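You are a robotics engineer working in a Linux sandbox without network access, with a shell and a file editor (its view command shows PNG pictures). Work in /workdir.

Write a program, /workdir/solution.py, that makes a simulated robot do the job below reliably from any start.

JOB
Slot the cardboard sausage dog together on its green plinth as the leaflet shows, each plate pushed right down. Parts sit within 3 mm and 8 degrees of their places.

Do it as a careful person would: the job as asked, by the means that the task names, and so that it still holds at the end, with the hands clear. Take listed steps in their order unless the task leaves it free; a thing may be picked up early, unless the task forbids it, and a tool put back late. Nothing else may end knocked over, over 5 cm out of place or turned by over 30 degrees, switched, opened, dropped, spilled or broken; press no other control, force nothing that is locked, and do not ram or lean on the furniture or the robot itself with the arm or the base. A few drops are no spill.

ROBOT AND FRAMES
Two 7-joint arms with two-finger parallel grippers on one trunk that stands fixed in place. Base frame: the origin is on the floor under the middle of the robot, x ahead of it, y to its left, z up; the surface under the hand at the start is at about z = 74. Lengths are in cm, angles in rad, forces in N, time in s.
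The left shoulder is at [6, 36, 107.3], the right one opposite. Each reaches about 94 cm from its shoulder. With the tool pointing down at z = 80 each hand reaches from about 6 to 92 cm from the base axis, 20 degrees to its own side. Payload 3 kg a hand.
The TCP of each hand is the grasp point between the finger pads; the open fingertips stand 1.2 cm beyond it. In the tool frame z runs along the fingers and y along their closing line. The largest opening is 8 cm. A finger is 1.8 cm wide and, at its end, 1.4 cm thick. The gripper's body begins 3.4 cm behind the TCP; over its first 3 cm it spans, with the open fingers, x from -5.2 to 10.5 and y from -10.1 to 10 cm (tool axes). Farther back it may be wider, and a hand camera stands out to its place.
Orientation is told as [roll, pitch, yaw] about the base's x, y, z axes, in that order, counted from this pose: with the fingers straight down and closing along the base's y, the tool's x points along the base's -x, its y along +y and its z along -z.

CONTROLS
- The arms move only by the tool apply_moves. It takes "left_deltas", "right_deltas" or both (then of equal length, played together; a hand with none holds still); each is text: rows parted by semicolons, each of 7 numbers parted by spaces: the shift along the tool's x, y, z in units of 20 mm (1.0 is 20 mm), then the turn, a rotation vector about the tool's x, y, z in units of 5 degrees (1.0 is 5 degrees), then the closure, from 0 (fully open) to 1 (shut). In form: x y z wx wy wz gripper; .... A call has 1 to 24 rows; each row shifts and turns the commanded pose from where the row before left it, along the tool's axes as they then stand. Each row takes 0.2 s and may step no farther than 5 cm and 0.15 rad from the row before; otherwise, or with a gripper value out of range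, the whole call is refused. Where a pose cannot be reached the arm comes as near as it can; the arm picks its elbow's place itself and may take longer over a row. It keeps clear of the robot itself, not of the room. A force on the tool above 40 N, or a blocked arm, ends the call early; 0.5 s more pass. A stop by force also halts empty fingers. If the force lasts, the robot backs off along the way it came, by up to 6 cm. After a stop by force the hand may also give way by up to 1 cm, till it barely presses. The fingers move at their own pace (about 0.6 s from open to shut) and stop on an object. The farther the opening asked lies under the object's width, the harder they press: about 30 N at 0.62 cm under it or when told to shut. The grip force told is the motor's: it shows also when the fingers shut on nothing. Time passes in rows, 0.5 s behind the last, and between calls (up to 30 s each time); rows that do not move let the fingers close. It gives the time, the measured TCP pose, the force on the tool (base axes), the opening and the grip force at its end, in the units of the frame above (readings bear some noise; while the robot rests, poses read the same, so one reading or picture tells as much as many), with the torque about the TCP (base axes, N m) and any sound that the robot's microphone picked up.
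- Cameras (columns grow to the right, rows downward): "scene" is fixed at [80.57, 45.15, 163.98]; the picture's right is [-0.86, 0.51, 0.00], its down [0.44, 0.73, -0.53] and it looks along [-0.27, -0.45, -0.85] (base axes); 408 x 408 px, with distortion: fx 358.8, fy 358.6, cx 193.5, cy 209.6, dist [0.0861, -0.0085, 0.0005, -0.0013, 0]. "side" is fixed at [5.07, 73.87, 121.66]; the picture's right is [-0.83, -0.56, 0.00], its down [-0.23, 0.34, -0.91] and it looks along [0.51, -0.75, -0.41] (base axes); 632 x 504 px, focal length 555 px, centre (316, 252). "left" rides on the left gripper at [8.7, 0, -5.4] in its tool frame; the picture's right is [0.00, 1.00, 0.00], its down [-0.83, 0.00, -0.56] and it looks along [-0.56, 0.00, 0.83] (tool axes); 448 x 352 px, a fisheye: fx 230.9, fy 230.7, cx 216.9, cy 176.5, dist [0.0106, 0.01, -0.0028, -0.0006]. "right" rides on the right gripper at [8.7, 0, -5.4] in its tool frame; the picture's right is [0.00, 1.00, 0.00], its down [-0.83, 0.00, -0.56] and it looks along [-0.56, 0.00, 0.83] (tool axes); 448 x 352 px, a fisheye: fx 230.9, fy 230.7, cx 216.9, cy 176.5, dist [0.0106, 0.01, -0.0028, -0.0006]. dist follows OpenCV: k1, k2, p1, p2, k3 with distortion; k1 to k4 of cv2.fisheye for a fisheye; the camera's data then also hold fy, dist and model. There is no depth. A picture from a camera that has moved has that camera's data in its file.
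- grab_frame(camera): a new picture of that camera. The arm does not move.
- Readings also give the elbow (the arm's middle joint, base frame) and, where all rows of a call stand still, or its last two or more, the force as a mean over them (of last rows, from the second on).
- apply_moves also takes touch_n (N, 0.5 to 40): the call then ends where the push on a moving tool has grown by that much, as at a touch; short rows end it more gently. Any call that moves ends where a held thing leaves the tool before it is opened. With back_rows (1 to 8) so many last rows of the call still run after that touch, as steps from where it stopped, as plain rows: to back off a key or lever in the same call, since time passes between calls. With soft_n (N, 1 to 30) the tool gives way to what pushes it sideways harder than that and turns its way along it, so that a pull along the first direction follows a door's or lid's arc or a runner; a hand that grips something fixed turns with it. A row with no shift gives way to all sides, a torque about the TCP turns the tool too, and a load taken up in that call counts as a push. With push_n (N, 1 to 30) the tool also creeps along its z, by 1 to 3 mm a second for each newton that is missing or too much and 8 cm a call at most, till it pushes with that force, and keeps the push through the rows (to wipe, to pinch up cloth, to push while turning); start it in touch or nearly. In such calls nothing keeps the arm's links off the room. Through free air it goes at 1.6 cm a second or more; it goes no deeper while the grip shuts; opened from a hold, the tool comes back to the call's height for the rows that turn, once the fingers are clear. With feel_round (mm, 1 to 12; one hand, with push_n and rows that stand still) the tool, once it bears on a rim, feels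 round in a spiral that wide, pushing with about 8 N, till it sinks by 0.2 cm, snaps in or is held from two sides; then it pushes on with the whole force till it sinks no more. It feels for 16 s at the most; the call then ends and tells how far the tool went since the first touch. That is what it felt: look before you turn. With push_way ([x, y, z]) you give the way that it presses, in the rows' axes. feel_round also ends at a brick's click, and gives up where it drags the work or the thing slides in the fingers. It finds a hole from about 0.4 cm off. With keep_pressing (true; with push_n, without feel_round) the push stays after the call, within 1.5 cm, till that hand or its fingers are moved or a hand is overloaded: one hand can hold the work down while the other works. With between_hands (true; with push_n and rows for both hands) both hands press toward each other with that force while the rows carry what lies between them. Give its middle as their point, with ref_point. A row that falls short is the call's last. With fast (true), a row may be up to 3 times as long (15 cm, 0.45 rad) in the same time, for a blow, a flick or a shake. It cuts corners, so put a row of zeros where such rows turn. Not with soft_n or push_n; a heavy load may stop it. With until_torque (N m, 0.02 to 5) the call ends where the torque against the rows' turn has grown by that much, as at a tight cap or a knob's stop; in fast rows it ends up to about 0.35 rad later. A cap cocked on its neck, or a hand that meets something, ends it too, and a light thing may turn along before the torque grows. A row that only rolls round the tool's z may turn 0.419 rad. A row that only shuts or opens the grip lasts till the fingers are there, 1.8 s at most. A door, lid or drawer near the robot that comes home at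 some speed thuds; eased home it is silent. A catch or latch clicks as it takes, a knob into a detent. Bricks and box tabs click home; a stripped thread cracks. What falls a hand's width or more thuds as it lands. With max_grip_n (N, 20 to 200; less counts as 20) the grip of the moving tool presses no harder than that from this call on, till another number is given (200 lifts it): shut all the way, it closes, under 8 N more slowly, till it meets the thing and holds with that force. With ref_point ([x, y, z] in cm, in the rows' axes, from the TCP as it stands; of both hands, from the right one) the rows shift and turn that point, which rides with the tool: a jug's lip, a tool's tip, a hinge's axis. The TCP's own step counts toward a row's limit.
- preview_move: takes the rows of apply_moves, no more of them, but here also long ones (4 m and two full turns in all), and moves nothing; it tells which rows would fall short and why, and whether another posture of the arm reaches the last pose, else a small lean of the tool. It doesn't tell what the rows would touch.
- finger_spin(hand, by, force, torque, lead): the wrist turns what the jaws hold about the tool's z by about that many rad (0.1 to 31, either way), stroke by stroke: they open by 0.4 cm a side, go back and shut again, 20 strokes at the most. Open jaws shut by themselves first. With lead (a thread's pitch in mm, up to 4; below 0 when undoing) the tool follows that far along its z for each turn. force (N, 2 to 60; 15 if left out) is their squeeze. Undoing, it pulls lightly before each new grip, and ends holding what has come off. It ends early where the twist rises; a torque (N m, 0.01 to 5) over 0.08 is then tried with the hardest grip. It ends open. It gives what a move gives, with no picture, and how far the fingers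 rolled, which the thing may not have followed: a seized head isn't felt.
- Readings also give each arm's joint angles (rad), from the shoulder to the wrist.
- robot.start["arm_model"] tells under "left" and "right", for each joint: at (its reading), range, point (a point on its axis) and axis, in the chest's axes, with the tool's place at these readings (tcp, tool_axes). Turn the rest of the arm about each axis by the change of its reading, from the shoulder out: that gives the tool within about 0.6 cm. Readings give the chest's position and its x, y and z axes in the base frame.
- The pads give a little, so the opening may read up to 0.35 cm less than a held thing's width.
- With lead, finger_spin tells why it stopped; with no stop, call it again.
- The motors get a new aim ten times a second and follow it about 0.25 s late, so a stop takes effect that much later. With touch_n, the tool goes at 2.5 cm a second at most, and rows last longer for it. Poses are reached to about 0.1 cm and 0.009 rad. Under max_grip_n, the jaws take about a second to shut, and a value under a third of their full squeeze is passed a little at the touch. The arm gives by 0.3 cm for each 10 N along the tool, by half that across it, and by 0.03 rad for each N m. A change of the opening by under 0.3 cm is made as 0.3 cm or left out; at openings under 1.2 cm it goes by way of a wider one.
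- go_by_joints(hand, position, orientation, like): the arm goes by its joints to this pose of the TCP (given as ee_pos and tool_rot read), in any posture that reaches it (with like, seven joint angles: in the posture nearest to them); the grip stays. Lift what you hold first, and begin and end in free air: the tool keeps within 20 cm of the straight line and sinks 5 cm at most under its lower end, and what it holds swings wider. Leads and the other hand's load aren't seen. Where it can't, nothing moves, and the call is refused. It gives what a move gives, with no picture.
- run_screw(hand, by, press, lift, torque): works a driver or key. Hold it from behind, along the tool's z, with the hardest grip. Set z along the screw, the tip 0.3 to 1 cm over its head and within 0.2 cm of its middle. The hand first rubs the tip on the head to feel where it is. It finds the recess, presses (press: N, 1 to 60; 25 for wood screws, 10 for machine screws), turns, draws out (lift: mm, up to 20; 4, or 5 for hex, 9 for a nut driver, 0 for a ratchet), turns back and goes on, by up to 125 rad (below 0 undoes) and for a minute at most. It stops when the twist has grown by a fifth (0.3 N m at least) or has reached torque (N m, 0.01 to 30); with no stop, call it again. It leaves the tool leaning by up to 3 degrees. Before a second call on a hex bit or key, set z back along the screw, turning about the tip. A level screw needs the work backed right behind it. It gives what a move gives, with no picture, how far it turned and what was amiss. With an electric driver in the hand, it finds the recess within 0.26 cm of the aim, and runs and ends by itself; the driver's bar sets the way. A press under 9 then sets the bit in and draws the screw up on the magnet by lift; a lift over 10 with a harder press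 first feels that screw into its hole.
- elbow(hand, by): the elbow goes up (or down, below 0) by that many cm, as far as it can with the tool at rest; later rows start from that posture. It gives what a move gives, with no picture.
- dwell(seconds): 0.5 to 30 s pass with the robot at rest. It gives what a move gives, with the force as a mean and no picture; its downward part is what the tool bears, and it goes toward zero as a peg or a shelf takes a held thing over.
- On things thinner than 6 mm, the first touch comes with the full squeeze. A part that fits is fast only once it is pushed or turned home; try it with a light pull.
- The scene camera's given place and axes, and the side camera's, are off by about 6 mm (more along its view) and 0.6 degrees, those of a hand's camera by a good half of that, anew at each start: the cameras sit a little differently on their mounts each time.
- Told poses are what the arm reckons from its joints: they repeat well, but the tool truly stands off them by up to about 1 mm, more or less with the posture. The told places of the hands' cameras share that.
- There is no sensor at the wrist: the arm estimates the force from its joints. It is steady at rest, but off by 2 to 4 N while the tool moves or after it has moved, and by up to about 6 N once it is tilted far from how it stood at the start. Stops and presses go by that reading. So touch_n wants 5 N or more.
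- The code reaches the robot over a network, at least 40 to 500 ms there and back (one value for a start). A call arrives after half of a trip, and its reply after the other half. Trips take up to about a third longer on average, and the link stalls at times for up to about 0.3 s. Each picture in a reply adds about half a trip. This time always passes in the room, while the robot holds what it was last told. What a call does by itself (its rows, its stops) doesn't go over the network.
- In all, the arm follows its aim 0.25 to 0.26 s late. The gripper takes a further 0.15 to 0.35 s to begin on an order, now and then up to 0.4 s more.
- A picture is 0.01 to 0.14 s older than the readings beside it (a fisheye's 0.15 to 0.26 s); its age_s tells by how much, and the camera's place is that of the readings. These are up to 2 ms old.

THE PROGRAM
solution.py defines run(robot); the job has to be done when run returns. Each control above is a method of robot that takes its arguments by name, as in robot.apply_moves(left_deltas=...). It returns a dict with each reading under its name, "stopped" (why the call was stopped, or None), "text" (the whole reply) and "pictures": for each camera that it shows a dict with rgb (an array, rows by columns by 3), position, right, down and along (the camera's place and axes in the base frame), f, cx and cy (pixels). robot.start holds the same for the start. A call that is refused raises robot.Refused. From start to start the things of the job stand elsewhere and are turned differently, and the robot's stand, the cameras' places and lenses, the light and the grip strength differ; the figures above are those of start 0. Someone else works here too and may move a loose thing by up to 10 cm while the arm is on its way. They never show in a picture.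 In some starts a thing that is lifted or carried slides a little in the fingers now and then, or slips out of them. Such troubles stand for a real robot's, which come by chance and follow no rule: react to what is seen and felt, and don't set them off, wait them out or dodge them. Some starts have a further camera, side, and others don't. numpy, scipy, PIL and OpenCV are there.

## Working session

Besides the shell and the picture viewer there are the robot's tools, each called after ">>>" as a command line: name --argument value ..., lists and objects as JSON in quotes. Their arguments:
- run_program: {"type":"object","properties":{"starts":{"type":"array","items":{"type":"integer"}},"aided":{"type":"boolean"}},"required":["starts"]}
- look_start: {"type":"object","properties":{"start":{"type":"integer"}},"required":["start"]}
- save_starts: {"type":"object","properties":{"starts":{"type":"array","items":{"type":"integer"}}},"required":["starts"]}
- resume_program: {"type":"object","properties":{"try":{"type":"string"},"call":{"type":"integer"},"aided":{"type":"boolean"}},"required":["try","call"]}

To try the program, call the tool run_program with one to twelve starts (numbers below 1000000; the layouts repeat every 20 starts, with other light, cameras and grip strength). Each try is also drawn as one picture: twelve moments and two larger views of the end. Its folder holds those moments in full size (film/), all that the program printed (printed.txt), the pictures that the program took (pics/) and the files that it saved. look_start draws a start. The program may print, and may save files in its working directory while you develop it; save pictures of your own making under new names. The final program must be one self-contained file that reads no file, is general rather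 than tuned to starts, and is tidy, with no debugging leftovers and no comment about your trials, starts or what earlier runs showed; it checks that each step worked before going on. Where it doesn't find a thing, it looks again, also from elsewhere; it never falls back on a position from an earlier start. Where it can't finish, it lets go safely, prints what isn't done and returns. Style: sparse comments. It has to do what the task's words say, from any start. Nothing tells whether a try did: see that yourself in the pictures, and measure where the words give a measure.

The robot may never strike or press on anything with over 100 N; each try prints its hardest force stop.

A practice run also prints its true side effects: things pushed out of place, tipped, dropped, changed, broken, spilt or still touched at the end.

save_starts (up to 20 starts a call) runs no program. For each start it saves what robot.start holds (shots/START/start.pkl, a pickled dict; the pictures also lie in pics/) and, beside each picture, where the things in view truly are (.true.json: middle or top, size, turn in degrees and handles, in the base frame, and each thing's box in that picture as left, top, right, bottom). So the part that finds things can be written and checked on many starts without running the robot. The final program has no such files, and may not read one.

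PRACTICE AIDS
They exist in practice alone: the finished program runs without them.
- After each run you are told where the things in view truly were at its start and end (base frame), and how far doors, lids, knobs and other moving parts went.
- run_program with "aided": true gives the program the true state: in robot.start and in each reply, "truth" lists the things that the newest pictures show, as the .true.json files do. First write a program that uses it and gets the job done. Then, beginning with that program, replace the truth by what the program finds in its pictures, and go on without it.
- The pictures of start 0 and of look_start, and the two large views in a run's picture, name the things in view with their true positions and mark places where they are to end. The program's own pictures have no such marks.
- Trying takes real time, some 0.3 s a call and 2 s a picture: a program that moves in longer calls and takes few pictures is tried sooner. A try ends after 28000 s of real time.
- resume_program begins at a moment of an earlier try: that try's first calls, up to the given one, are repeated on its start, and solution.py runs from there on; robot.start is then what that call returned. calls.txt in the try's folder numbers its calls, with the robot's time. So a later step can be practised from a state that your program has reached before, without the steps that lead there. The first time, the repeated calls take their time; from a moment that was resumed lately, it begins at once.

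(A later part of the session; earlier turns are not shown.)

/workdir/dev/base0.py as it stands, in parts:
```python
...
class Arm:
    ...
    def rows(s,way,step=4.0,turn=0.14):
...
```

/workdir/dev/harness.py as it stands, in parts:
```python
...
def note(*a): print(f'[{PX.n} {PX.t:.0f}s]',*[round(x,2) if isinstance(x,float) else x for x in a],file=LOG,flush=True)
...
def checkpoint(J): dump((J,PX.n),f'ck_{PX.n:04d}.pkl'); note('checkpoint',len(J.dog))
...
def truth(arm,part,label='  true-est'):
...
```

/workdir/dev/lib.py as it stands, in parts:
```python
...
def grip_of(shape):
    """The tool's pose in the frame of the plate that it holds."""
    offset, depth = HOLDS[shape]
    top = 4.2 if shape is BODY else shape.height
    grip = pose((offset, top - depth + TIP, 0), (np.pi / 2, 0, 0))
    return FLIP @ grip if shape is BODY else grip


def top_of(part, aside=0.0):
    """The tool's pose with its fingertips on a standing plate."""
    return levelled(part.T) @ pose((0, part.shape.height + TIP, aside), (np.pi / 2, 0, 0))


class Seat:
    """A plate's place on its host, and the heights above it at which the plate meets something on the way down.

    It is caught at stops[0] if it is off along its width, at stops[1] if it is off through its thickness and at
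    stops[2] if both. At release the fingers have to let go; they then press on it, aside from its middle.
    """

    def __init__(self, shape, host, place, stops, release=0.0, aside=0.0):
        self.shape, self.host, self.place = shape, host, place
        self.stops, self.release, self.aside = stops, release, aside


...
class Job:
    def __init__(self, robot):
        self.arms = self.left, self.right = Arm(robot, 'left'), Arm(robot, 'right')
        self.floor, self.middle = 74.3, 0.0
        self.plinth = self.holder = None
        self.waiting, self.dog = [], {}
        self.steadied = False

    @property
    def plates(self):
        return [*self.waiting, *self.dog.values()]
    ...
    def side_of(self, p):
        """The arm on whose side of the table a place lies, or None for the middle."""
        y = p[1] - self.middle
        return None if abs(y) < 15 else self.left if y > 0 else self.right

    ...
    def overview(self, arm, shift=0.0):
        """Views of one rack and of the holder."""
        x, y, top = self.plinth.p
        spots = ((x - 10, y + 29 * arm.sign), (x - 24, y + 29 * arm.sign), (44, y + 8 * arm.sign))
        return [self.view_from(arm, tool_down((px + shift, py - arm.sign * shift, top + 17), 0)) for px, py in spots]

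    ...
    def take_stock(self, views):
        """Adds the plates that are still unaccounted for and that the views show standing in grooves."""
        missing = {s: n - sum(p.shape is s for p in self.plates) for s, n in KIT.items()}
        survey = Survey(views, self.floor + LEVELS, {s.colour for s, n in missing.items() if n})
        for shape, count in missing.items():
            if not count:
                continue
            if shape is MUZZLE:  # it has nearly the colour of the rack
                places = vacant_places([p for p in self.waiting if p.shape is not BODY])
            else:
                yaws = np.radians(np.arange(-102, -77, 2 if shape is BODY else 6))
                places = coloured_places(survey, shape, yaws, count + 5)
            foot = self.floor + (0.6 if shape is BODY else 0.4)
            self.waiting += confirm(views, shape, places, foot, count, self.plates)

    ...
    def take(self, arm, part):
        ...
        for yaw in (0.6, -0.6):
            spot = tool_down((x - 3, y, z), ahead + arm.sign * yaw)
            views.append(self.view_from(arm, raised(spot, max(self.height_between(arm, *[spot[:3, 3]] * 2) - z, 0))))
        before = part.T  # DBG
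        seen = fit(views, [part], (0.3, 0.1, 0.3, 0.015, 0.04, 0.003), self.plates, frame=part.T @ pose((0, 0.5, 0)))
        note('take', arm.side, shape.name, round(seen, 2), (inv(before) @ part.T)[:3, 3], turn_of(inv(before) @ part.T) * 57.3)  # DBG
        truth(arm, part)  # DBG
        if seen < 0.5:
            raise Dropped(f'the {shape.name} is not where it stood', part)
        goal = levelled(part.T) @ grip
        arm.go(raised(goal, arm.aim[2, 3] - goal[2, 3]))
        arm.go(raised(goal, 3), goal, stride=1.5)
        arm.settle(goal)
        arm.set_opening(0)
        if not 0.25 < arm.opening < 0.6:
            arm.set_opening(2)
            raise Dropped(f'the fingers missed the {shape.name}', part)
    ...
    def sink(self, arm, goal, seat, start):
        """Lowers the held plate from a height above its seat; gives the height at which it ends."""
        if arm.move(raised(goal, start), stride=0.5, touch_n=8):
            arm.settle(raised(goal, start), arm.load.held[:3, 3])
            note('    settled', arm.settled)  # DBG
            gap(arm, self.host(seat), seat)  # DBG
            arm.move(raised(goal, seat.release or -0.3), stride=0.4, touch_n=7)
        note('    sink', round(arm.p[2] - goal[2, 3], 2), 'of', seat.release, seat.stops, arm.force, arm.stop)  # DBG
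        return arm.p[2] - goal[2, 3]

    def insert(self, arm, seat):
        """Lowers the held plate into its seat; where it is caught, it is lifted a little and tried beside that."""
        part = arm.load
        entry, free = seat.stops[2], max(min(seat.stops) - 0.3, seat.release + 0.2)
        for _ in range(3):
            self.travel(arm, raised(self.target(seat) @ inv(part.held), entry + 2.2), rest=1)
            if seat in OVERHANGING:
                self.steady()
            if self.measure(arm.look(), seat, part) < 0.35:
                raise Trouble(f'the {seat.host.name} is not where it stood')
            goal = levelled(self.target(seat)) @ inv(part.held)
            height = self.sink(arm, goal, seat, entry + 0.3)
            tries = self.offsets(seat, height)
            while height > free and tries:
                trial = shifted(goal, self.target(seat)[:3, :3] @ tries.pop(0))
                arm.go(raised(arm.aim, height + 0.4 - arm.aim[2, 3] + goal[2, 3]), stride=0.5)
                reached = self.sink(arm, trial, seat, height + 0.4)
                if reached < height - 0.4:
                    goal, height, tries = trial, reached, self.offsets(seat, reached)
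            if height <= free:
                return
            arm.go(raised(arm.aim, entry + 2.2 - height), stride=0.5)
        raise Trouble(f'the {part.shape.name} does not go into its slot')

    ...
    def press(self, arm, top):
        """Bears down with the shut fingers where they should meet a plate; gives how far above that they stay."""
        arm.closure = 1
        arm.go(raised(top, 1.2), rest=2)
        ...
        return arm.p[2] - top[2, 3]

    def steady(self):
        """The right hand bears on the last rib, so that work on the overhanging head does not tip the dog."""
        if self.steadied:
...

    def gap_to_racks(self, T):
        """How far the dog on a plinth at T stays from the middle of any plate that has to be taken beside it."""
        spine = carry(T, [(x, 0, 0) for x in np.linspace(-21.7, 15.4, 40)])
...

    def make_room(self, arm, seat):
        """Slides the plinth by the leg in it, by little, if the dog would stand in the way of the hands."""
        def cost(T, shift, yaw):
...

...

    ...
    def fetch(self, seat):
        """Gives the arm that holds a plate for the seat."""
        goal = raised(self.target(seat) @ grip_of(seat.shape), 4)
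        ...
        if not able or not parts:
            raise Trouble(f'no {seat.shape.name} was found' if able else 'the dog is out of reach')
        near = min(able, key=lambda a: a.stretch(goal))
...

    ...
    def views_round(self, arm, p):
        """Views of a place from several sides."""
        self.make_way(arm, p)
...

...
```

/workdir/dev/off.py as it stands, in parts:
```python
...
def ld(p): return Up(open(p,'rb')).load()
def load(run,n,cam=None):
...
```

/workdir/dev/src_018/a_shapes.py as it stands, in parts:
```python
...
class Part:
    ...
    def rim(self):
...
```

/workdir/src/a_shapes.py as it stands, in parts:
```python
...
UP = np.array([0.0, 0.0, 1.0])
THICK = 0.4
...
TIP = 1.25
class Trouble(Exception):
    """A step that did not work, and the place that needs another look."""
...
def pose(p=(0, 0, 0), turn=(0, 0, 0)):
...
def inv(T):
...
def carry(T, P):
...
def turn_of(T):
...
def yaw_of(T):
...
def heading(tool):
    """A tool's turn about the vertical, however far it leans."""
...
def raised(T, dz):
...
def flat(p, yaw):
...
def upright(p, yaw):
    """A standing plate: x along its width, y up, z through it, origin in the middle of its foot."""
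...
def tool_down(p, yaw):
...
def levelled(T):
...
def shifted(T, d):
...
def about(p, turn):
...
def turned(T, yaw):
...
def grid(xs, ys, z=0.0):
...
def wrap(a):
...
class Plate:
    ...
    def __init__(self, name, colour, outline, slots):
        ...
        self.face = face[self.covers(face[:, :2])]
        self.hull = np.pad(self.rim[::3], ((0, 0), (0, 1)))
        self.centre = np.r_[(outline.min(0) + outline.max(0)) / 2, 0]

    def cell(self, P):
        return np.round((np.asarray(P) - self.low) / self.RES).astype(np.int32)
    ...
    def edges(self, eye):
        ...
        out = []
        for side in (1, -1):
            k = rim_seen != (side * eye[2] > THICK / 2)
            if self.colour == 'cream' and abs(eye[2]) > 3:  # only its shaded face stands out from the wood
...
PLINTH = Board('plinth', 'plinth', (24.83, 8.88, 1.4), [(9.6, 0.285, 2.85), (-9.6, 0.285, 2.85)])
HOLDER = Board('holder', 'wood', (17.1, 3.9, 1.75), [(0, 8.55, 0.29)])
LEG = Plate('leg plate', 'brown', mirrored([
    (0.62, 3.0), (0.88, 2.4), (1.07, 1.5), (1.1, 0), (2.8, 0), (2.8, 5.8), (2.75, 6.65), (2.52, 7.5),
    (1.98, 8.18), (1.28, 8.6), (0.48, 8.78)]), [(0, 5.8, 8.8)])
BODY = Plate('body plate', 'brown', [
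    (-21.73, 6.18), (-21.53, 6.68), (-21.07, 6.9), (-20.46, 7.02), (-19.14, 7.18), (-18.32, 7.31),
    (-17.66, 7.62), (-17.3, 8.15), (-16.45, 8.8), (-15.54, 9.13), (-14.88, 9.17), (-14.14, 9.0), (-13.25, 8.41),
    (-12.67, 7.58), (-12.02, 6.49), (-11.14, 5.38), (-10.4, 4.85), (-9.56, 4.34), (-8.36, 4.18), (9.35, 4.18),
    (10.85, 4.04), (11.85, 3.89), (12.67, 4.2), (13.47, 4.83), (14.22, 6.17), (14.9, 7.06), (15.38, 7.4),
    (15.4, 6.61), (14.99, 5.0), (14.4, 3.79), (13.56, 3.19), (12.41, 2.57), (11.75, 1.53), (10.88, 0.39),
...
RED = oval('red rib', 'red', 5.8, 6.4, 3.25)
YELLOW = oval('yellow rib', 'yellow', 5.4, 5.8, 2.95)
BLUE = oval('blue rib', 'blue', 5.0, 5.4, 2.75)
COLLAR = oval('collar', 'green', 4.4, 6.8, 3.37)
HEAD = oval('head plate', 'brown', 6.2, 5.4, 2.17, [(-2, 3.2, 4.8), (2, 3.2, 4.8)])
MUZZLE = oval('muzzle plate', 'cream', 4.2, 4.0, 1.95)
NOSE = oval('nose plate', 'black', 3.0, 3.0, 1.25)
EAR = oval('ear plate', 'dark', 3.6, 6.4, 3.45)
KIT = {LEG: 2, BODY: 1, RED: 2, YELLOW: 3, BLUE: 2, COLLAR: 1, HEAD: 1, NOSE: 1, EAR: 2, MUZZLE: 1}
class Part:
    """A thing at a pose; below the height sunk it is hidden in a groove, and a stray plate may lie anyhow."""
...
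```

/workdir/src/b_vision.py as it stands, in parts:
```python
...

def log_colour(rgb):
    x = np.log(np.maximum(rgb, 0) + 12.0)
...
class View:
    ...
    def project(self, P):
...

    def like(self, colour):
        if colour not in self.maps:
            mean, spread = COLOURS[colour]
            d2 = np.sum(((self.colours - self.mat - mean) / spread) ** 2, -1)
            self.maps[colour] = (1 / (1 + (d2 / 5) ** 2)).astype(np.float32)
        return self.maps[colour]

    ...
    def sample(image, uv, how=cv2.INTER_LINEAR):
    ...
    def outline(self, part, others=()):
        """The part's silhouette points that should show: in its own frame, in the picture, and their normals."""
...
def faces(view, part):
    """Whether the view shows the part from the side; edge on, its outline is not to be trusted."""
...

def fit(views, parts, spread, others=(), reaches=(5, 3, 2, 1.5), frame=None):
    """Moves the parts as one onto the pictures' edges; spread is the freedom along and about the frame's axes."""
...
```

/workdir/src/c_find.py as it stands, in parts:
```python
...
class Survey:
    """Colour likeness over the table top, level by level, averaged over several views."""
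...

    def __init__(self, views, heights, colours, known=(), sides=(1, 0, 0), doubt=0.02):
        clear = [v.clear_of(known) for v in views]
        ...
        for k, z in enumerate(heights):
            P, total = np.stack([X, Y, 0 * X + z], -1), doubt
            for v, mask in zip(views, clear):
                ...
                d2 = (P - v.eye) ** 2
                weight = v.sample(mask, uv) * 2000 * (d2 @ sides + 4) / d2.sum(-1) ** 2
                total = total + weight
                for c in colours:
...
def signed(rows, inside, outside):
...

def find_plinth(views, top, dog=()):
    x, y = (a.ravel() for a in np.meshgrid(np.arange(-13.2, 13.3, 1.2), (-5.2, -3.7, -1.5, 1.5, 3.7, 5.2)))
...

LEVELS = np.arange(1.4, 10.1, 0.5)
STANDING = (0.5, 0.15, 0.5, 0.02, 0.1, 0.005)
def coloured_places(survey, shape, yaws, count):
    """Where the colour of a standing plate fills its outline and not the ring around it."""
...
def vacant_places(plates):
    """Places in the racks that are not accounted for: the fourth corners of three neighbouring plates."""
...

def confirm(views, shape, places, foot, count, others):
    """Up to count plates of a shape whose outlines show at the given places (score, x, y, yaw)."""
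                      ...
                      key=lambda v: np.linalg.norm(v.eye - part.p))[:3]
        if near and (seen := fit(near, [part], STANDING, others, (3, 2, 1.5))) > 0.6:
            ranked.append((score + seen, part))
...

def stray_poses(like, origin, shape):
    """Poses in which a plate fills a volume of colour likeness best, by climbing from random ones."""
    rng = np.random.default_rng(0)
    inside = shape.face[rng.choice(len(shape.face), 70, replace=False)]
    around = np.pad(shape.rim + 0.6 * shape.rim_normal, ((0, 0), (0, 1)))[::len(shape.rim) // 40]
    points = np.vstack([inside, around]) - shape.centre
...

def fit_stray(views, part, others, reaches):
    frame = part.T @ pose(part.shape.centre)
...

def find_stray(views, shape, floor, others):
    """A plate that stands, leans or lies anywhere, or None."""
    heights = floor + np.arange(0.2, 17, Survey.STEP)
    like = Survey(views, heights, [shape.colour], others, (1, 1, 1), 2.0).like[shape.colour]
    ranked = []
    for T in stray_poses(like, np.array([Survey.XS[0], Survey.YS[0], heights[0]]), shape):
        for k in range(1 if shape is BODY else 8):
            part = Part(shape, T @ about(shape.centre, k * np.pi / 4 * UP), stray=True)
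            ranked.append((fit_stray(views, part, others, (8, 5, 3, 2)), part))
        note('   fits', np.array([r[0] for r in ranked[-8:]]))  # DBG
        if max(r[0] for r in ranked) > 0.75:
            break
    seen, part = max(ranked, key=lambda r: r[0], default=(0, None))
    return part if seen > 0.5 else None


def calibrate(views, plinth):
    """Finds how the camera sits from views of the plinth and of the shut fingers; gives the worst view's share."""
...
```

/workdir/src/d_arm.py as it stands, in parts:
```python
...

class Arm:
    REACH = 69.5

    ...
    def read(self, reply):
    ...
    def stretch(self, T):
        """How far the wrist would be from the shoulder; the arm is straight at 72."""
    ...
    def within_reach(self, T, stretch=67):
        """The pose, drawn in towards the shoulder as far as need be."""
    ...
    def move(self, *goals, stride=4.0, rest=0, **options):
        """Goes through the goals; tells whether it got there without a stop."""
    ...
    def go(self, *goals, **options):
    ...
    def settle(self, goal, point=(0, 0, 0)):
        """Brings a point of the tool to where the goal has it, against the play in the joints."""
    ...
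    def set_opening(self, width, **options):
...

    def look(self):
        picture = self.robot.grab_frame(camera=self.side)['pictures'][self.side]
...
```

View /tmp/a.png

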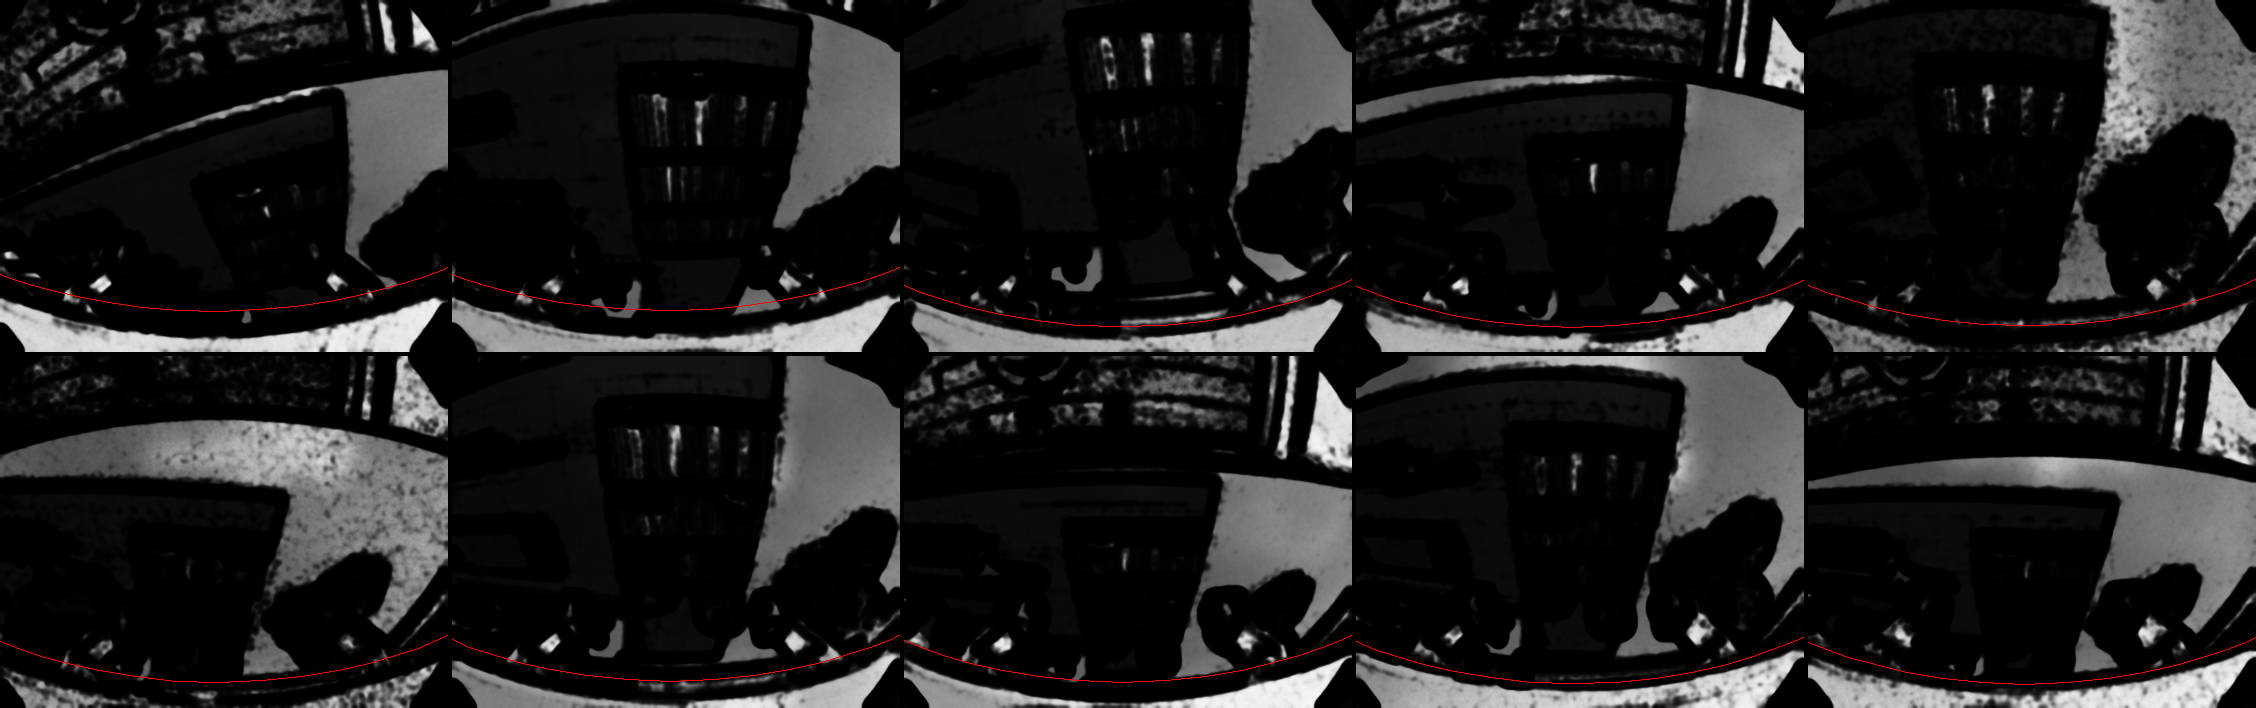

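```bash
cd /workdir && python3 - <<'E'
p='src/b_vision.py'; s=open(p).read()
s=s.replace('''        for side in (1, -1):
            for stations''','''        bar = self.project(carry(self.tool, grid([3.2], np.arange(-12, 13), -3.4)))
        cv2.fillPoly(clear, [np.vstack([bar, (w, h), (0, h)]).round().astype(np.int32)], 0)
        for side in (1, -1):
            for stations''')
s=s.replace('''    def like(self, colour):
        if colour not in self.maps:
''','''    def like(self, colour):
        if colour == 'edge' and colour not in self.maps:
            step = sum(cv2.Sobel(self.colours, -1, *d) ** 2 for d in ((1, 0), (0, 1))).sum(-1)
            self.maps[colour] = cv2.GaussianBlur((step / (step + EDGE)).astype(np.float32), (0, 0), 1)
        if colour not in self.maps:
''')
s=s.replace('''def log_colour''','''EDGE = 0.15


def log_colour''')
open(p,'w').write(s)
p='src/c_find.py'; s=open(p).read()
s=s.replace('''known=(), sides=(1, 0, 0), doubt=0.02):''','''known=(), alike=False):''').replace('''0 * X + z], -1), doubt''','''0 * X + z], -1), 0.7 if alike else 0.02''')
s=s.replace('''                weight = v.sample(mask, uv) * 2000 * (d2 @ sides + 4) / d2.sum(-1) ** 2
''','''                weight = np.minimum(900 / d2.sum(-1), 1) if alike else 2000 * (d2[..., 0] + 4) / d2.sum(-1) ** 2
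                weight = weight * v.sample(mask, uv)
''')
a=s.index('def stray_poses'); b=s.index('def fit_stray')
s=s[:a]+'''def stray_poses(like, origin, shape, good, bad):
    """Poses that put a plate's good points on much likeness and its bad points on little; climbs from random ones."""
    rng = np.random.default_rng(0)
    points = np.vstack([rng.choice(good, 60), rng.choice(bad, 40)]) - shape.centre
    weights = np.repeat([1 / 60, -0.8 / 40], [60, 40])
    like = np.pad(like.transpose(1, 2, 0), 1)

    def score(p, R):
        cells = ((p[:, None] + points @ R.as_matrix().transpose(0, 2, 1) - origin) / Survey.STEP + 1.5).astype(int)
        return like[tuple(np.clip(cells, 0, np.array(like.shape) - 1).T)].T @ weights

    cells = np.argwhere(like > 0.6 * like.max())
    if not len(cells):
        return []
    R = Rotation.random(60000, rng)
    p = origin + Survey.STEP * (rng.choice(cells, len(R)) - 1) - R.apply(rng.choice(points[:60], len(R)))
    best, radius = score(p, R), np.linalg.norm(points, axis=1).mean()
    for count, size in zip(np.geomspace(8000, 300, 120).astype(int), np.geomspace(0.7, 0.1, 120)):
        keep = np.argsort(-best)[:count]
        p, R, best = p[keep], R[keep], best[keep]
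        q = p + rng.normal(0, size / 2, p.shape)
        S = R * Rotation.from_rotvec(rng.normal(0, size / np.array([2.5, radius, radius]), p.shape))
        new = score(q, S)
        better = new > best
        p[better], best[better] = q[better], new[better]
        R = Rotation.from_quat(np.where(better[:, None], S.as_quat(), R.as_quat()))
    out = []
    for i in np.argsort(-best):
        T = pose(p[i], R[i].as_rotvec())
        if best[i] > 0.1 and all(np.linalg.norm(p[i] - X[:3, 3]) > 2 or abs(T[:3, 2] @ X[:3, 2]) < 0.9 for X in out):
            out.append(T)
            note('   cand', best[i], T[:3, 3], T[:3, 2]) if len(out) < 7 else 0  # DBG
    return [T @ pose(-shape.centre) for T in out[:6]]


'''+s[b:]
s=s.replace('''    like = Survey(views, heights, [shape.colour], others, (1, 1, 1), 2.0).like[shape.colour]
    ranked = []
    for T in stray_poses(like, np.array([Survey.XS[0], Survey.YS[0], heights[0]]), shape):
''','''    volumes = Survey(views, heights, [shape.colour, 'edge'], others, alike=True).like
    like, good, bad = volumes[shape.colour], shape.face, shape.ring(0.6)
    if shape is MUZZLE:
        like, good, bad = volumes['edge'] * like, shape.ring(0), np.vstack([shape.ring(0.6), shape.ring(-0.6)])
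    ranked = []
    for T in stray_poses(like, np.array([Survey.XS[0], Survey.YS[0], heights[0]]), shape, good, bad):
''')
open(p,'w').write(s)
p='src/a_shapes.py'; s=open(p).read()
s=s.replace('''    def cell(self, P):''','''    def ring(self, margin):
        return np.pad(self.rim + margin * self.rim_normal, ((0, 0), (0, 1)))

    def cell(self, P):''').replace("self.hull = np.pad(self.rim[::3], ((0, 0), (0, 1)))","self.hull = self.ring(0)[::3]")
open(p,'w').write(s)
E
dev/mk.sh; cat > dev/f1.py <<'E'
import sys; sys.path.insert(0,'/workdir/dev')
from off import *
run='runs/018_start5'
J,n=ld(run+'/ck_0337.pkl')
for e in (0.05,0.15,0.5):
    lib.EDGE=e
    vs=[load(run,int(f[-8:-4])) for f in sorted(glob.glob(run+'/v_033*.pkl'))]
    t=time.time(); p=find_stray(vs,MUZZLE,J.floor,J.plates); print(time.time()-t, p and (p.centre,p.T[:3,1],p.T[:3,2]))
E
python3 dev/f1.py
```

```text
   cand 0.32906580433715144 [53.368 40.277 76.441] [-0.982 -0.037  0.183]
   cand 0.3199005927580098 [54.024 29.298 76.44 ] [-0.482 -0.577  0.659]
   cand 0.31286872543394567 [54.137 29.57  75.525] [-0.134 -0.063  0.989]
   cand 0.298569333255291 [53.3   40.105 76.668] [-0.871  0.298 -0.391]
   cand 0.2979850061237812 [53.101 31.851 76.607] [-0.914  0.359  0.19 ]
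   cand 0.2849641121861835 [55.366 11.076 76.585] [-0.352  0.925  0.144]
   fits [0.377 0.387 0.388 0.456 0.373 0.36  0.401 0.38 ]
   fits [0.239 0.295 0.322 0.288 0.246 0.277 0.319 0.219]
   fits [0.245 0.248 0.324 0.322 0.252 0.257 0.266 0.251]
   fits [0.316 0.331 0.382 0.384 0.302 0.304 0.375 0.333]
   fits [0.265 0.355 0.333 0.318 0.315 0.283 0.281 0.31 ]
   fits [0.519 0.348 0.462 0.451 0.511 0.416 0.437 0.517]
8.090672254562378 (array([55.607, 10.517, 75.426]), array([ 0.023,  0.487, -0.873]), array([-0.184,  0.86 ,  0.475]))
   cand 0.2763504166924395 [55.475 10.301 76.434] [-0.198  0.866  0.459]
   cand 0.27382213301956654 [55.135 29.409 76.318] [-0.578 -0.54   0.612]
   cand 0.27197923162331183 [52.899 40.666 76.571] [ 0.887  0.424 -0.183]
   cand 0.26274077983573074 [55.43  10.542 76.588] [0.262 0.965 0.024]
   cand 0.2619928605109453 [55.568 29.397 76.391] [-0.065 -0.359  0.931]
   cand 0.26022110056132075 [54.166 29.876 75.219] [ 0.077 -0.281 -0.957]
   fits [0.462 0.332 0.347 0.413 0.516 0.385 0.292 0.486]
   fits [0.313 0.219 0.315 0.249 0.327 0.257 0.268 0.3  ]
   fits [0.4   0.413 0.42  0.444 0.421 0.45  0.418 0.427]
   fits [0.514 0.411 0.387 0.451 0.44  0.401 0.317 0.5  ]
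   fits [0.302 0.313 0.268 0.216 0.266 0.327 0.349 0.362]
   fits [0.252 0.248 0.282 0.23  0.214 0.266 0.322 0.183]
8.361188173294067 (array([55.551, 10.17 , 76.073]), array([-0.324, -0.597,  0.733]), array([-0.249,  0.802,  0.543]))
   cand 0.2446221376614024 [54.085 29.372 76.097] [-0.461 -0.424  0.78 ]
   cand 0.23187202976706123 [55.484 10.105 76.529] [ 0.151 -0.863 -0.483]
   cand 0.22238051896604394 [66.347 42.752 75.553] [-0.158 -0.227  0.961]
   cand 0.21503174425102772 [55.391 29.497 76.231] [-0.017 -0.3    0.954]
   cand 0.2146339800092392 [55.516 11.298 76.406] [ 0.119  0.137 -0.983]
   cand 0.21155264538247137 [55.43  10.896 76.746] [ 0.4   -0.914  0.073]
   fits [0.279 0.299 0.312 0.33  0.246 0.31  0.321 0.225]
   fits [0.295 0.47  0.495 0.427 0.354 0.394 0.435 0.383]
   fits [0.455 0.427 0.51  0.513 0.407 0.352 0.497 0.518]
   fits [0.358 0.339 0.297 0.339 0.328 0.32  0.357 0.359]
   fits [0.442 0.537 0.576 0.498 0.415 0.591 0.538 0.552]
   fits [0.505 0.472 0.371 0.36  0.465 0.451 0.349 0.348]
7.829894781112671 (array([55.55 , 11.164, 76.215]), array([-0.005, -0.997, -0.078]), array([ 0.057,  0.078, -0.995]))
```

```bash
cd /workdir && python3 - <<'E'
p='src/b_vision.py'; s=open(p).read()
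s=s.replace('''        if colour == 'edge' and colour not in self.maps:
            step = sum(cv2.Sobel(self.colours, -1, *d) ** 2 for d in ((1, 0), (0, 1))).sum(-1)
            self.maps[colour] = cv2.GaussianBlur((step / (step + EDGE)).astype(np.float32), (0, 0), 1)
''','').replace('''EDGE = 0.15


''','')
s=s.replace('''def fit(views, parts,''','''def shown(views, part, others):
    """How many points of the part's outline the views should show from close by."""
    return sum(len(v.outline(part, others)[0]) for v in views if faces(v, part) and np.linalg.norm(v.eye - part.p) < 35)


def fit(views, parts,''')
open(p,'w').write(s)

p='src/c_find.py'; s=open(p).read()
a=s.index('def find_plinth'); b=s.index('LEVELS =')
s=s[:a]+'''def find_board(views, shape, top, others):
    hx, hy = shape.size[:2] / 2
    P = grid(np.linspace(-hx - 0.8, hx + 0.8, 23), (-hy - 0.8, 0.7 - hy, -hy / 3, hy / 3, hy - 0.7, hy + 0.8))
    inside = (abs(P[:, 0]) < hx) & (abs(P[:, 1]) < hy)
    survey = Survey(views, [top], [shape.colour])
    for _, x, y, yaw in survey.best(shape.colour, signed(P, inside, ~inside), np.radians(np.arange(-180, 0, 3)), 2):
        board = Part(shape, flat((x, y, top), yaw))
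        if fit(views, [board], (1, 1, 1, 0.01, 0.01, 0.1), others, (8, 5, 3, 2, 2)) > 0.35:
            board.T = flat(board.p, yaw_of(board.T))
            return board
    return None


'''+s[b:]
s=s.replace('''def stray_poses(like, origin, shape, good, bad):
    """Poses that put a plate's good points on much likeness and its bad points on little; climbs from random ones."""
    rng = np.random.default_rng(0)
    points = np.vstack([rng.choice(good, 60), rng.choice(bad, 40)]) - shape.centre
''','''def stray_poses(like, origin, shape):
    """Poses in which a plate fills a volume of colour likeness best, found by climbing from random ones."""
    rng = np.random.default_rng(0)
    points = np.vstack([rng.choice(shape.face, 60), rng.choice(shape.ring(0.6), 40)]) - shape.centre
''')
a=s.index('def find_stray'); b=s.index('def calibrate')
s=s[:a]+'''def find_stray(views, shape, floor, others):
    """A plate that stands, leans or lies anywhere, or None."""
    heights = floor + np.arange(0.2, 17, Survey.STEP)
    like = Survey(views, heights, [shape.colour], others, alike=True).like[shape.colour]
    ranked = []
    for T in stray_poses(like, np.array([Survey.XS[0], Survey.YS[0], heights[0]]), shape):
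        for k in range(1 if shape is BODY else 8):
            part = Part(shape, T @ about(shape.centre, k * np.pi / 4 * UP), stray=True)
            ranked.append((fit_stray(views, part, others, (8, 5, 3, 2)), part))
        note('   fits', np.array([r[0] for r in ranked[-8:]]))  # DBG
        if max(r[0] for r in ranked) > 0.75:
            break
    seen, part = max(ranked, key=lambda r: r[0], default=(0, None))
    return part if seen > (0.62 if shape is MUZZLE else 0.5) else None


'''+s[b:]
s=s.replace('''def confirm(views,''','''def places_along(grooves, near):
    """Places in the grooves, close to a point."""
    places = [(0, *carry(T, (x, 0, 0))[:2], yaw_of(T)) for T in grooves for x in np.arange(-4.4, 4.4, 0.55)]
    return [p for p in places if np.linalg.norm(p[1:3] - near[:2]) < 10]


def confirm(views,''')
open(p,'w').write(s)

p='src/d_arm.py'; s=open(p).read()
s=s.replace('''class Arm:
    REACH''','''def clearance(tool, opening, points):
    """How far the hand stays from the points."""
    q, w = carry(inv(tool), points), opening / 2
    q[:, 1] = abs(q[:, 1])
    boxes = (((-0.9, w, -4), (0.9, w + 1.5, TIP)), ((-1.1, w, -4), (1.1, w + 2.4, -0.4)),
             ((-3.3, -1, -12), (3.3, 10.2, -3.4)), ((0, -1, -12), (10.5, 2.5, -3.4)), ((-5.5, -1, -25), (5.5, 5.5, -9)))
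    return min(np.maximum(low - q, q - high).max(1).min(initial=9) for low, high in boxes)


class Arm:
    REACH''')
s=s.replace('''    def look(self):''','''    def shut_on(self, part, low, high, **options):
        """Shuts the fingers; they have to stop at an opening between low and high."""
        before = self.opening
        self.set_opening(0, **options)
        if not low < self.opening < high:
            self.set_opening(before)
            self.go(raised(self.aim, 3))
            raise Trouble(f'the fingers missed the {part.shape.name}', part.p)

    def look(self):''')
open(p,'w').write(s)
E
cat > src/e_job.py <<'E'


# ---------------------------------------------------------------- grips and seats

FLIP = pose(turn=(0, np.pi, 0))
# how a plate is held: the fingers' offset from its middle, and how far they reach down over it
HOLDS = {LEG: (0, 3.0), BODY: (-1.2, 2.8), RED: (0, 2.15), YELLOW: (0, 1.85), BLUE: (0, 1.65), COLLAR: (1.4, 2.6),
         HEAD: (0, 2.2), MUZZLE: (1.35, 2.0), NOSE: (1.35, 1.4), EAR: (0, 1.7)}


def grip_of(shape, hold=None):
    """The tool's pose in the frame of the plate that it holds."""
    offset, depth = hold or HOLDS[shape]
    top = 4.2 if shape is BODY else shape.height
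    grip = pose((offset, top - depth + TIP, 0), (np.pi / 2, 0, 0))
    return FLIP @ grip if shape is BODY else grip


def top_of(part, aside=0.0):
    """The tool's pose with its fingertips on a standing plate."""
    return levelled(part.T) @ pose((0, part.shape.height + TIP, aside), (np.pi / 2, 0, 0))


def grips_on(part):
    """Ways to take a plate from above, however it lies: (merit, kind, tool pose, opening).

    The kinds: by its 'faces', by its 'sides' so that the other hand can take it over, or by any other 'edges'.
    """
    shape, (across, up, normal) = part.shape, part.T[:3, :3].T
    slope = np.arccos(min(abs(normal[2]), 1))
    middle = carry(part.T, (-1.2, 2.1, 0)) if shape is BODY else part.centre
    if slope < 0.2:
        way = -across if shape is BODY else up
        kinds = ['sides' if slope < 0.1 else 'edges', 'edges', 'edges', 'edges']
    else:
        way = np.cross(normal, UP)
        kinds = ['faces' if slope > 0.75 else None, 'edges'] * 2
    points = carry(part.T, np.vstack([shape.face + z * UP for z in (-THICK / 2, THICK / 2)]))
    for k, kind in enumerate(kinds):
        frame = flat(middle, np.arctan2(way[1], way[0]) + k * np.pi / 2)
        P = carry(inv(frame), points)
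        first = -9.6 if shape is BODY and kind == 'sides' else 0
        for aside, depth, margin in product((0, 0.6, -0.6, 1.3, -1.3), (2.2, 1.3), (1.6, 0.9)):
            Q = P[abs(P[:, 0] - first - aside) < 0.9]
            if not kind or not len(Q) or (kind != 'faces' and abs(aside) > 0.7):
                continue
            top = Q[:, 2].max()
            tip = top - depth if kind == 'faces' else max(Q[:, 2].min(), -0.9, top - 4.2)
            y = Q[Q[:, 2] >= tip, 1]
            if np.ptp(y) + margin <= 8:
                merit = 0.15 * (depth + margin - abs(aside)) - 0.6 * (kind == 'edges')
                tool = frame @ tool_down((first + aside, (y.min() + y.max()) / 2, tip + TIP), 0)
                yield merit, kind, tool, np.ptp(y) + margin


class Seat:
    """A plate's place on its host, and the heights above it at which the plate meets something on the way down.

    It is caught at stops[0] if it is off along its width, at stops[1] if it is off through its thickness and at
    stops[2] if both. At release the fingers have to let go; they then press on it, aside from its middle.
    """

    def __init__(self, shape, host, place, stops, release=0.0, aside=0.0):
        self.shape, self.host, self.place = shape, host, place
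        self.stops, self.release, self.aside = stops, release, aside
        self.free = max(min(stops) - 0.5, release + 0.2)

    def way_in(self, height):
        """The plate's poses on the way down from a height, relative to its place."""
        return pose((0, height, 0)), pose((0, self.release or -0.3, 0))

    def offsets(self, height):
        """What to try when the plate is caught at a height; nothing if it should not have met anything there."""
        near = [abs(height - stop) < 0.35 for stop in self.stops]
        ways = [way for way, hit in zip(((1, 0, 0), (0, 0, 1)), near) if hit or near[2]]
        return [step * np.array(way) for size in (0.12, 0.24) for way in ways for step in (size, -size)]


class Socket(Seat):
    """A leg's slot in the plinth. It has no lead-in, so the leg goes in corner first and is then set straight."""

    def __init__(self, x):
        super().__init__(LEG, PLINTH, upright((x, 0, -1.0), -np.pi / 2), (1.0, 1.0, 1.6))
        self.free = 0.35

    def way_in(self, height):
        corner = ((-0.4, 1.3, 0.2), (-0.4, 0.55, 0.2), (0.03, 0.55, 0.2), (0.12, 0.55, 0), (0.08, -0.3, 0))
        return [pose((x, y, 0)) @ about((2.8, 0, 0), -tilt * UP) for x, y, tilt in corner]

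    def offsets(self, height):
        return [np.array((0, 0, z)) for z in (0.12, -0.12, 0.24, -0.24) if height < 1.9]


def crossing(shape, host, slot, release, aside=0.0):
    x, end, mouth = host.slots[slot]
    depth = shape.slots[0][1]
    return Seat(shape, host, pose((x, end - depth, 0), (0, -np.pi / 2, 0)),
                (depth, mouth - end, depth + mouth - end), release, aside)


SEATS = [
    Socket(-9.6),
    Socket(9.6),
    Seat(BODY, PLINTH, upright((0, 0, 2.8), 0), (2.0, 3.0, 5.0)),
    *(crossing(shape, BODY, 6 + k, 1.65 if k < 2 else 1.25)
      for k, shape in enumerate((RED, YELLOW, RED, YELLOW, BLUE, YELLOW, BLUE))),
    crossing(COLLAR, BODY, 3, 0.4, -1.1),
    crossing(HEAD, BODY, 2, 1.85),
    crossing(MUZZLE, BODY, 1, 0.4, 1.0),
    crossing(NOSE, BODY, 0, 0.35),
    crossing(EAR, HEAD, 1, 1.15),
    crossing(EAR, HEAD, 2, 1.15),
]
SPINE, LAST_RIB, OVERHANGING = SEATS[2], SEATS[9], SEATS[10:]


# ---------------------------------------------------------------- the job

class Job:
    def __init__(self, robot):
        self.arms = self.left, self.right = Arm(robot, 'left'), Arm(robot, 'right')
        self.floor, self.middle = 74.3, 0.0
        self.plinth = self.holder = None
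        self.waiting, self.dog, self.grooves = [], {}, []
        self.steadied = False

    @property
    def plates(self):
        return [*self.waiting, *self.dog.values()]

    @property
    def missing(self):
        known = [p.shape for p in (*self.plates, self.left.load, self.right.load) if p]
        return {shape: n - known.count(shape) for shape, n in KIT.items() if n > known.count(shape)}

    def other(self, arm):
        return self.right if arm is self.left else self.left

    def host(self, seat):
        return next((p for p in (self.plinth, self.holder, *self.dog.values()) if p and p.shape is seat.host), None)

    def target(self, seat):
        return self.host(seat).T @ seat.place

    def obstacles(self, but=None):
        """Points on the plates, the boards, the racks and the leaflet behind them."""
        points = [p.hull for p in (*self.plates, self.plinth, self.holder) if p and p is not but]
        for T in self.grooves:
            tops = grid(np.linspace(-4.5, 4.5, 10), np.linspace(-6, 6, 13), self.floor + 1.4)
            tops = carry(flat((*T[:2, 3], 0), yaw_of(T)), tops)
            points.append(tops[(tops[:, 0] > self.rows[0] - 1.6) & (tops[:, 0] < self.rows[1] + 1.6)])
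        for z in range(0, 24, 2):
            points.append(grid([self.rows[1] + 7 + 0.25 * z], self.middle + np.arange(-20, 21), self.floor + z))
        return np.vstack(points)

    # ------------------------------------------------------------ getting about

    def height_between(self, arm, a, b):
        """The tool height at which the hand and its load, should that slide, pass over all between two places."""
        if not self.plates:
            return self.floor + 15
        P = np.vstack([p.hull for p in self.plates])
        way = (b - a)[:2]
        along = np.clip((P - a)[:, :2] @ way / (way @ way + 1e-9), 0, 1)
        distance = np.linalg.norm((P - a)[:, :2] - np.outer(along, way), axis=1)
        zones = [(12.5, -2.0), (max(arm.opening, 8 - 8 * arm.closure) / 2 + 3.5, TIP + 1.5)]
        if arm.load:
            Q = carry(arm.load.held, arm.load.shape.hull)
            zones.append((np.hypot(Q[:, 0], Q[:, 1]).max() + 1.5, Q[:, 2].max() + 3.2))
        return max(P[distance < radius, 2].max(initial=self.floor + 1.8) + above for radius, above in zones)

    def travel(self, arm, goal, **options):
        here, there = arm.aim[:3, 3], goal[:3, 3]
        z = self.height_between(arm, here, there)
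        corners = [raised(T, z - T[2, 3]) for T in (arm.aim, goal) if T[2, 3] < z - 0.05]
        if here[2] > z and there[2] < z - 0.05:
            corners = corners[-1:]
        arm.go(*corners, goal, **options)

    def view_from(self, arm, goal):
        if self.plates:
            goal = raised(goal, max(self.height_between(arm, goal[:3, 3], goal[:3, 3]) - goal[2, 3], 0))
        self.travel(arm, goal, rest=1)
        return arm.look()

    def unsteady(self):
        if self.steadied:
            self.steadied = False
            T = self.right.aim
            self.right.go(raised(T, 2), tool_down(T[:3, 3] + 4 * UP, heading(T)), stride=1)

    def park(self, arm):
        if arm is self.right:
            self.unsteady()
        spot = tool_down((50, arm.sign * 38 + 4, self.floor + 22), -arm.sign * 0.8)
        if np.linalg.norm(arm.p - spot[:3, 3]) > 1:
            self.travel(arm, spot)

    def side_of(self, p):
        """The arm on whose side of the table a place lies, or None for the middle."""
        y = p[1] - self.middle
        return None if abs(y) < 15 else self.left if y > 0 else self.right

    def nearest(self, p):
        return min(self.arms, key=lambda arm: arm.stretch(tool_down(p, 0)))

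    def make_way(self, arm, p=None):
        """Clears the other hand away; the steadying hand stays for work at a place that is far enough from it."""
        if arm is self.right:
            self.unsteady()
        if not self.steadied or p is None or self.side_of(p) is not self.left:
            self.park(self.other(arm))

    # ------------------------------------------------------------ looking round

    def overview(self, arm):
        """Views of one rack and of the holder."""
        x, y, top = self.plinth.p
        spots = ((x - 10, y + 29 * arm.sign), (x - 24, y + 29 * arm.sign), (44, y + 8 * arm.sign))
        return [self.view_from(arm, tool_down((px, py, top + 17), 0)) for px, py in spots]

    def views_round(self, arm, p):
        """Views of a place from several sides."""
        self.make_way(arm)
        if not arm.load:
            arm.go(raised(arm.aim, max(self.floor + 14 - arm.p[2], 0)))
            arm.closure = 1
        spots = [tool_down((p[0] + dx, p[1], self.floor + 16), yaw * arm.sign)
                 for dx, yaw in ((-2, -1.5), (-7, -0.3), (-2, 1.2), (0, -2.7))]
        return [self.view_from(arm, arm.within_reach(T)) for T in spots]

    def locate(self, shape):
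        """Finds the plinth or the holder, from farther and farther around."""
        for x, y, z in ((46, 28, 27.5), (56, 20, 27.5), (50, 16, 34)):
            views = [self.view_from(arm, tool_down((x, arm.sign * y + 4, self.floor + z), 0)) for arm in self.arms]
            board = find_board(views, shape, self.floor + shape.size[2], self.plates)
            if board:
                return board
        raise Trouble(f'the {shape.name} was not found')

    def survey(self):
        self.plinth = self.locate(PLINTH)
        views, tops = [], []
        for arm in self.arms:
            views += self.overview(arm)
            shots = views[-1:]
            x, y, top = self.plinth.p
            for yaw, z in ((-1.57, 17), (-0.8, 14), (0.8, 14)):
                shots.append(self.view_from(arm, arm.within_reach(tool_down((x, y, top + z), yaw * arm.sign), 65)))
            arm.closure = 1
            shots.append(self.view_from(arm, tool_down((x - 6, y, top + 7), 0)))
            arm.closure = 0.75
            seen = calibrate(shots, self.plinth)
            note('cal', seen, arm.camera.mount, self.plinth.p)  # DBG
            tops.append(self.plinth.p[2])
            self.park(arm)
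            if seen < 0.5:
                raise Trouble('the plinth is not where it was seen')
        self.floor = np.mean(tops) - PLINTH.size[2]
        self.take_stock(views)
        note(len(self.waiting), 'parts', [s.name for s in self.missing])  # DBG
        self.grooves = [levelled(p.T) for p in self.waiting if p.shape is not BODY]
        if not self.grooves:
            raise Trouble('the plates were not found')
        x, y, _ = np.array([T[:3, 3] for T in self.grooves]).T
        self.rows, self.middle = (x.min(), x.max()), (y.min() + y.max()) / 2

    def take_stock(self, views):
        """Adds the plates that are still unaccounted for and that the views show standing in grooves."""
        missing = self.missing
        survey = Survey(views, self.floor + LEVELS, {s.colour for s in missing})
        for shape, count in missing.items():
            if shape is MUZZLE:  # it has nearly the colour of the rack
                places = vacant_places([p for p in self.waiting if p.shape is not BODY])
            else:
                yaws = np.radians(np.arange(-102, -77, 2 if shape is BODY else 6))
                places = coloured_places(survey, shape, yaws, count + 5)
            foot = self.floor + (0.6 if shape is BODY else 0.4)
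            self.waiting += confirm(views, shape, places, foot, count, self.plates)

    def measure(self, view, seat, load):
        """Refines the pose of a seat's host in a view from above it; tells whether it is there."""
        host, others = self.host(seat), [*self.plates, load]
        copy = Part(host.shape, host.T)
        others = [p for p in others if p and p is not host]
        if isinstance(host.shape, Board):
            copy.T = flat((*host.p[:2], self.floor + host.shape.size[2]), yaw_of(host.T))
            seen = fit([view], [copy], (0.3, 0.3, 0.04, 0.001, 0.001, 0.03), others)
        elif host.shape is BODY:
            copy.T = upright((*host.p[:2], self.floor + 4.2), yaw_of(host.T))
            seen = fit([view], [copy], (0.3, 0.04, 0.3, 0.004, 0.03, 0.002), others)
        else:
            seen = fit([view], [copy], (0.03, 0.02, 0.03, 0.01, 0.06, 0.015), others, frame=host.T @ pose((0, 2.2, 0)))
        note('  measure', host.shape.name, round(seen, 2), (inv(host.T) @ copy.T)[:3, 3], turn_of(inv(host.T) @ copy.T) * 57.3)  # DBG
        if seen > 0.35:
            self.relocate(host, copy.T)
        return seen > 0.35

    def relocate(self, thing, T):
        """The plinth and the dog on it move as one."""
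        change = T @ inv(thing.T)
        for part in [self.plinth, *self.dog.values()] if thing.shape in (PLINTH, BODY) else [thing]:
            part.T = change @ part.T

    def absent(self, views, part):
        """Whether the views should show a thing where it is believed to be, and do not."""
        copy, others = Part(part.shape, part.T, part.sunk), [p for p in self.plates if p is not part]
        if shown(views, part, others) < 60:
            return False
        seen = fit(views, [copy], (0.2, 0.2, 0.2, 0.02, 0.02, 0.02), others, (4, 2, 1.5))
        note('   present?', part.shape.name, seen) if seen < 0.55 else 0  # DBG
        return seen < 0.35

    def review(self, views, place):
        """Forgets the plates that have gone, and finds the missing ones that the views show."""
        self.waiting = [p for p in self.waiting if not self.absent(views, p)]
        for seat in SEATS[2::-1]:
            if seat in self.dog and len(self.dog) <= 3 and self.absent(views, self.dog[seat]):
                del self.dog[seat]
        if sum(self.missing.values()) > 2:
            self.take_stock(views)
        if MUZZLE in self.missing:
            places = places_along(self.grooves, place)
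            self.waiting += confirm(views, MUZZLE, places, self.floor + 0.4, 1, self.plates, 0.7)
        for shape, count in self.missing.items():
            for _ in range(count):
                part = find_stray(views, shape, self.floor, self.plates)
                if not part:
                    break
                note('found', shape.name, part.centre, part.T[:3, 1], part.T[:3, 2])  # DBG
                truth(None, part)  # DBG
                seat = next((s for s in SEATS if s.shape is shape and s not in self.dog and self.sits(part, s)), None)
                if seat:
                    part.T, self.dog[seat] = self.target(seat), part
                else:
                    self.waiting.append(part)

    def look_again(self, place):
        """Looks at a place where something went wrong, and all over if that leaves a plate missing."""
        if place is not None:
            views = self.views_round(self.nearest(place), place)
            for board in (self.plinth, self.holder):
                if board and self.absent(views, board):
                    found = find_board(views, board.shape, board.p[2], ()) or self.locate(board.shape)
                    self.relocate(board, flat((*found.p[:2], board.p[2]), yaw_of(found.T)))
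            self.review(views, place)
        for arm, (ahead, out) in product(self.arms, ((0, 8), (-14, 10), (0, 28), (-14, 28))):
            if self.missing:
                spot = self.plinth.p + (ahead, arm.sign * out, 0)
                self.review(self.views_round(arm, spot), spot)

    def sits(self, part, seat):
        if not self.host(seat):
            return False
        error = inv(self.target(seat)) @ part.T
        if part.shape is not BODY and error[0, 0] < 0:
            error = error @ FLIP
        shift = carry(error, (0, 3, 0)) - (0, 3, 0)
        return np.linalg.norm(shift) < 0.35 and np.linalg.norm(turn_of(error)) < 0.12

    def check(self, views, seat):
        """Tells whether the views show a plate in its seat."""
        part = self.dog[seat]
        copy, others = Part(part.shape, self.target(seat)), [p for p in self.plates if p is not part]
        seen = fit(views, [copy], (0.15, 0.3, 0.15, 0.03, 0.05, 0.03), others, (4, 2, 1.5), copy.T @ pose((0, 3, 0)))
        error = inv(self.target(seat)) @ copy.T  # DBG
        note('  check', part.shape.name, seen, carry(error, (0, 3, 0)) - (0, 3, 0), turn_of(error) * 57.3)  # DBG
        return seen > 0.45 and self.sits(copy, seat)

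    def views_of(self, arm, tool):
        """Two views, one from either side, of what lies under a tool pose."""
        x, y, _ = tool[:3, 3]
        ahead = wrap(2 * heading(tool) + np.pi) / 2
        return [self.view_from(arm, tool_down((x - 3, y, self.floor + 11.7), ahead + arm.sign * yaw)) for yaw in (0.6, -0.6)]

    # ------------------------------------------------------------ handling

    def draw_out(self, arm, part):
        """Lifts a plate; rocking it keeps it from wedging in a groove and lifting the rack."""
        self.waiting.remove(part)
        arm.load, part.sunk = part, 0
        start, swing = arm.aim, 0.005 if part.shape is BODY else 0.018
        arm.go(*(raised(turned(start, swing * (-1) ** k), 0.18 * k) for k in range(7) for _ in range(3)),
               raised(start, 1.5), raised(start, 2.2), raised(start, 3))

    def take(self, arm, part):
        """Takes a plate that stands upright."""
        shape = part.shape
        self.make_way(arm, part.p)
        grip = grip_of(shape)
        if shape is not BODY and part.T[1, 0] * arm.sign < 0:
            part.T = part.T @ FLIP
        arm.closure = 0.75
        views = self.views_of(arm, part.T @ grip)
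        before = part.T  # DBG
        seen = fit(views, [part], (0.3, 0.1, 0.3, 0.015, 0.04, 0.003), self.plates, frame=part.T @ pose((0, 0.5, 0)))
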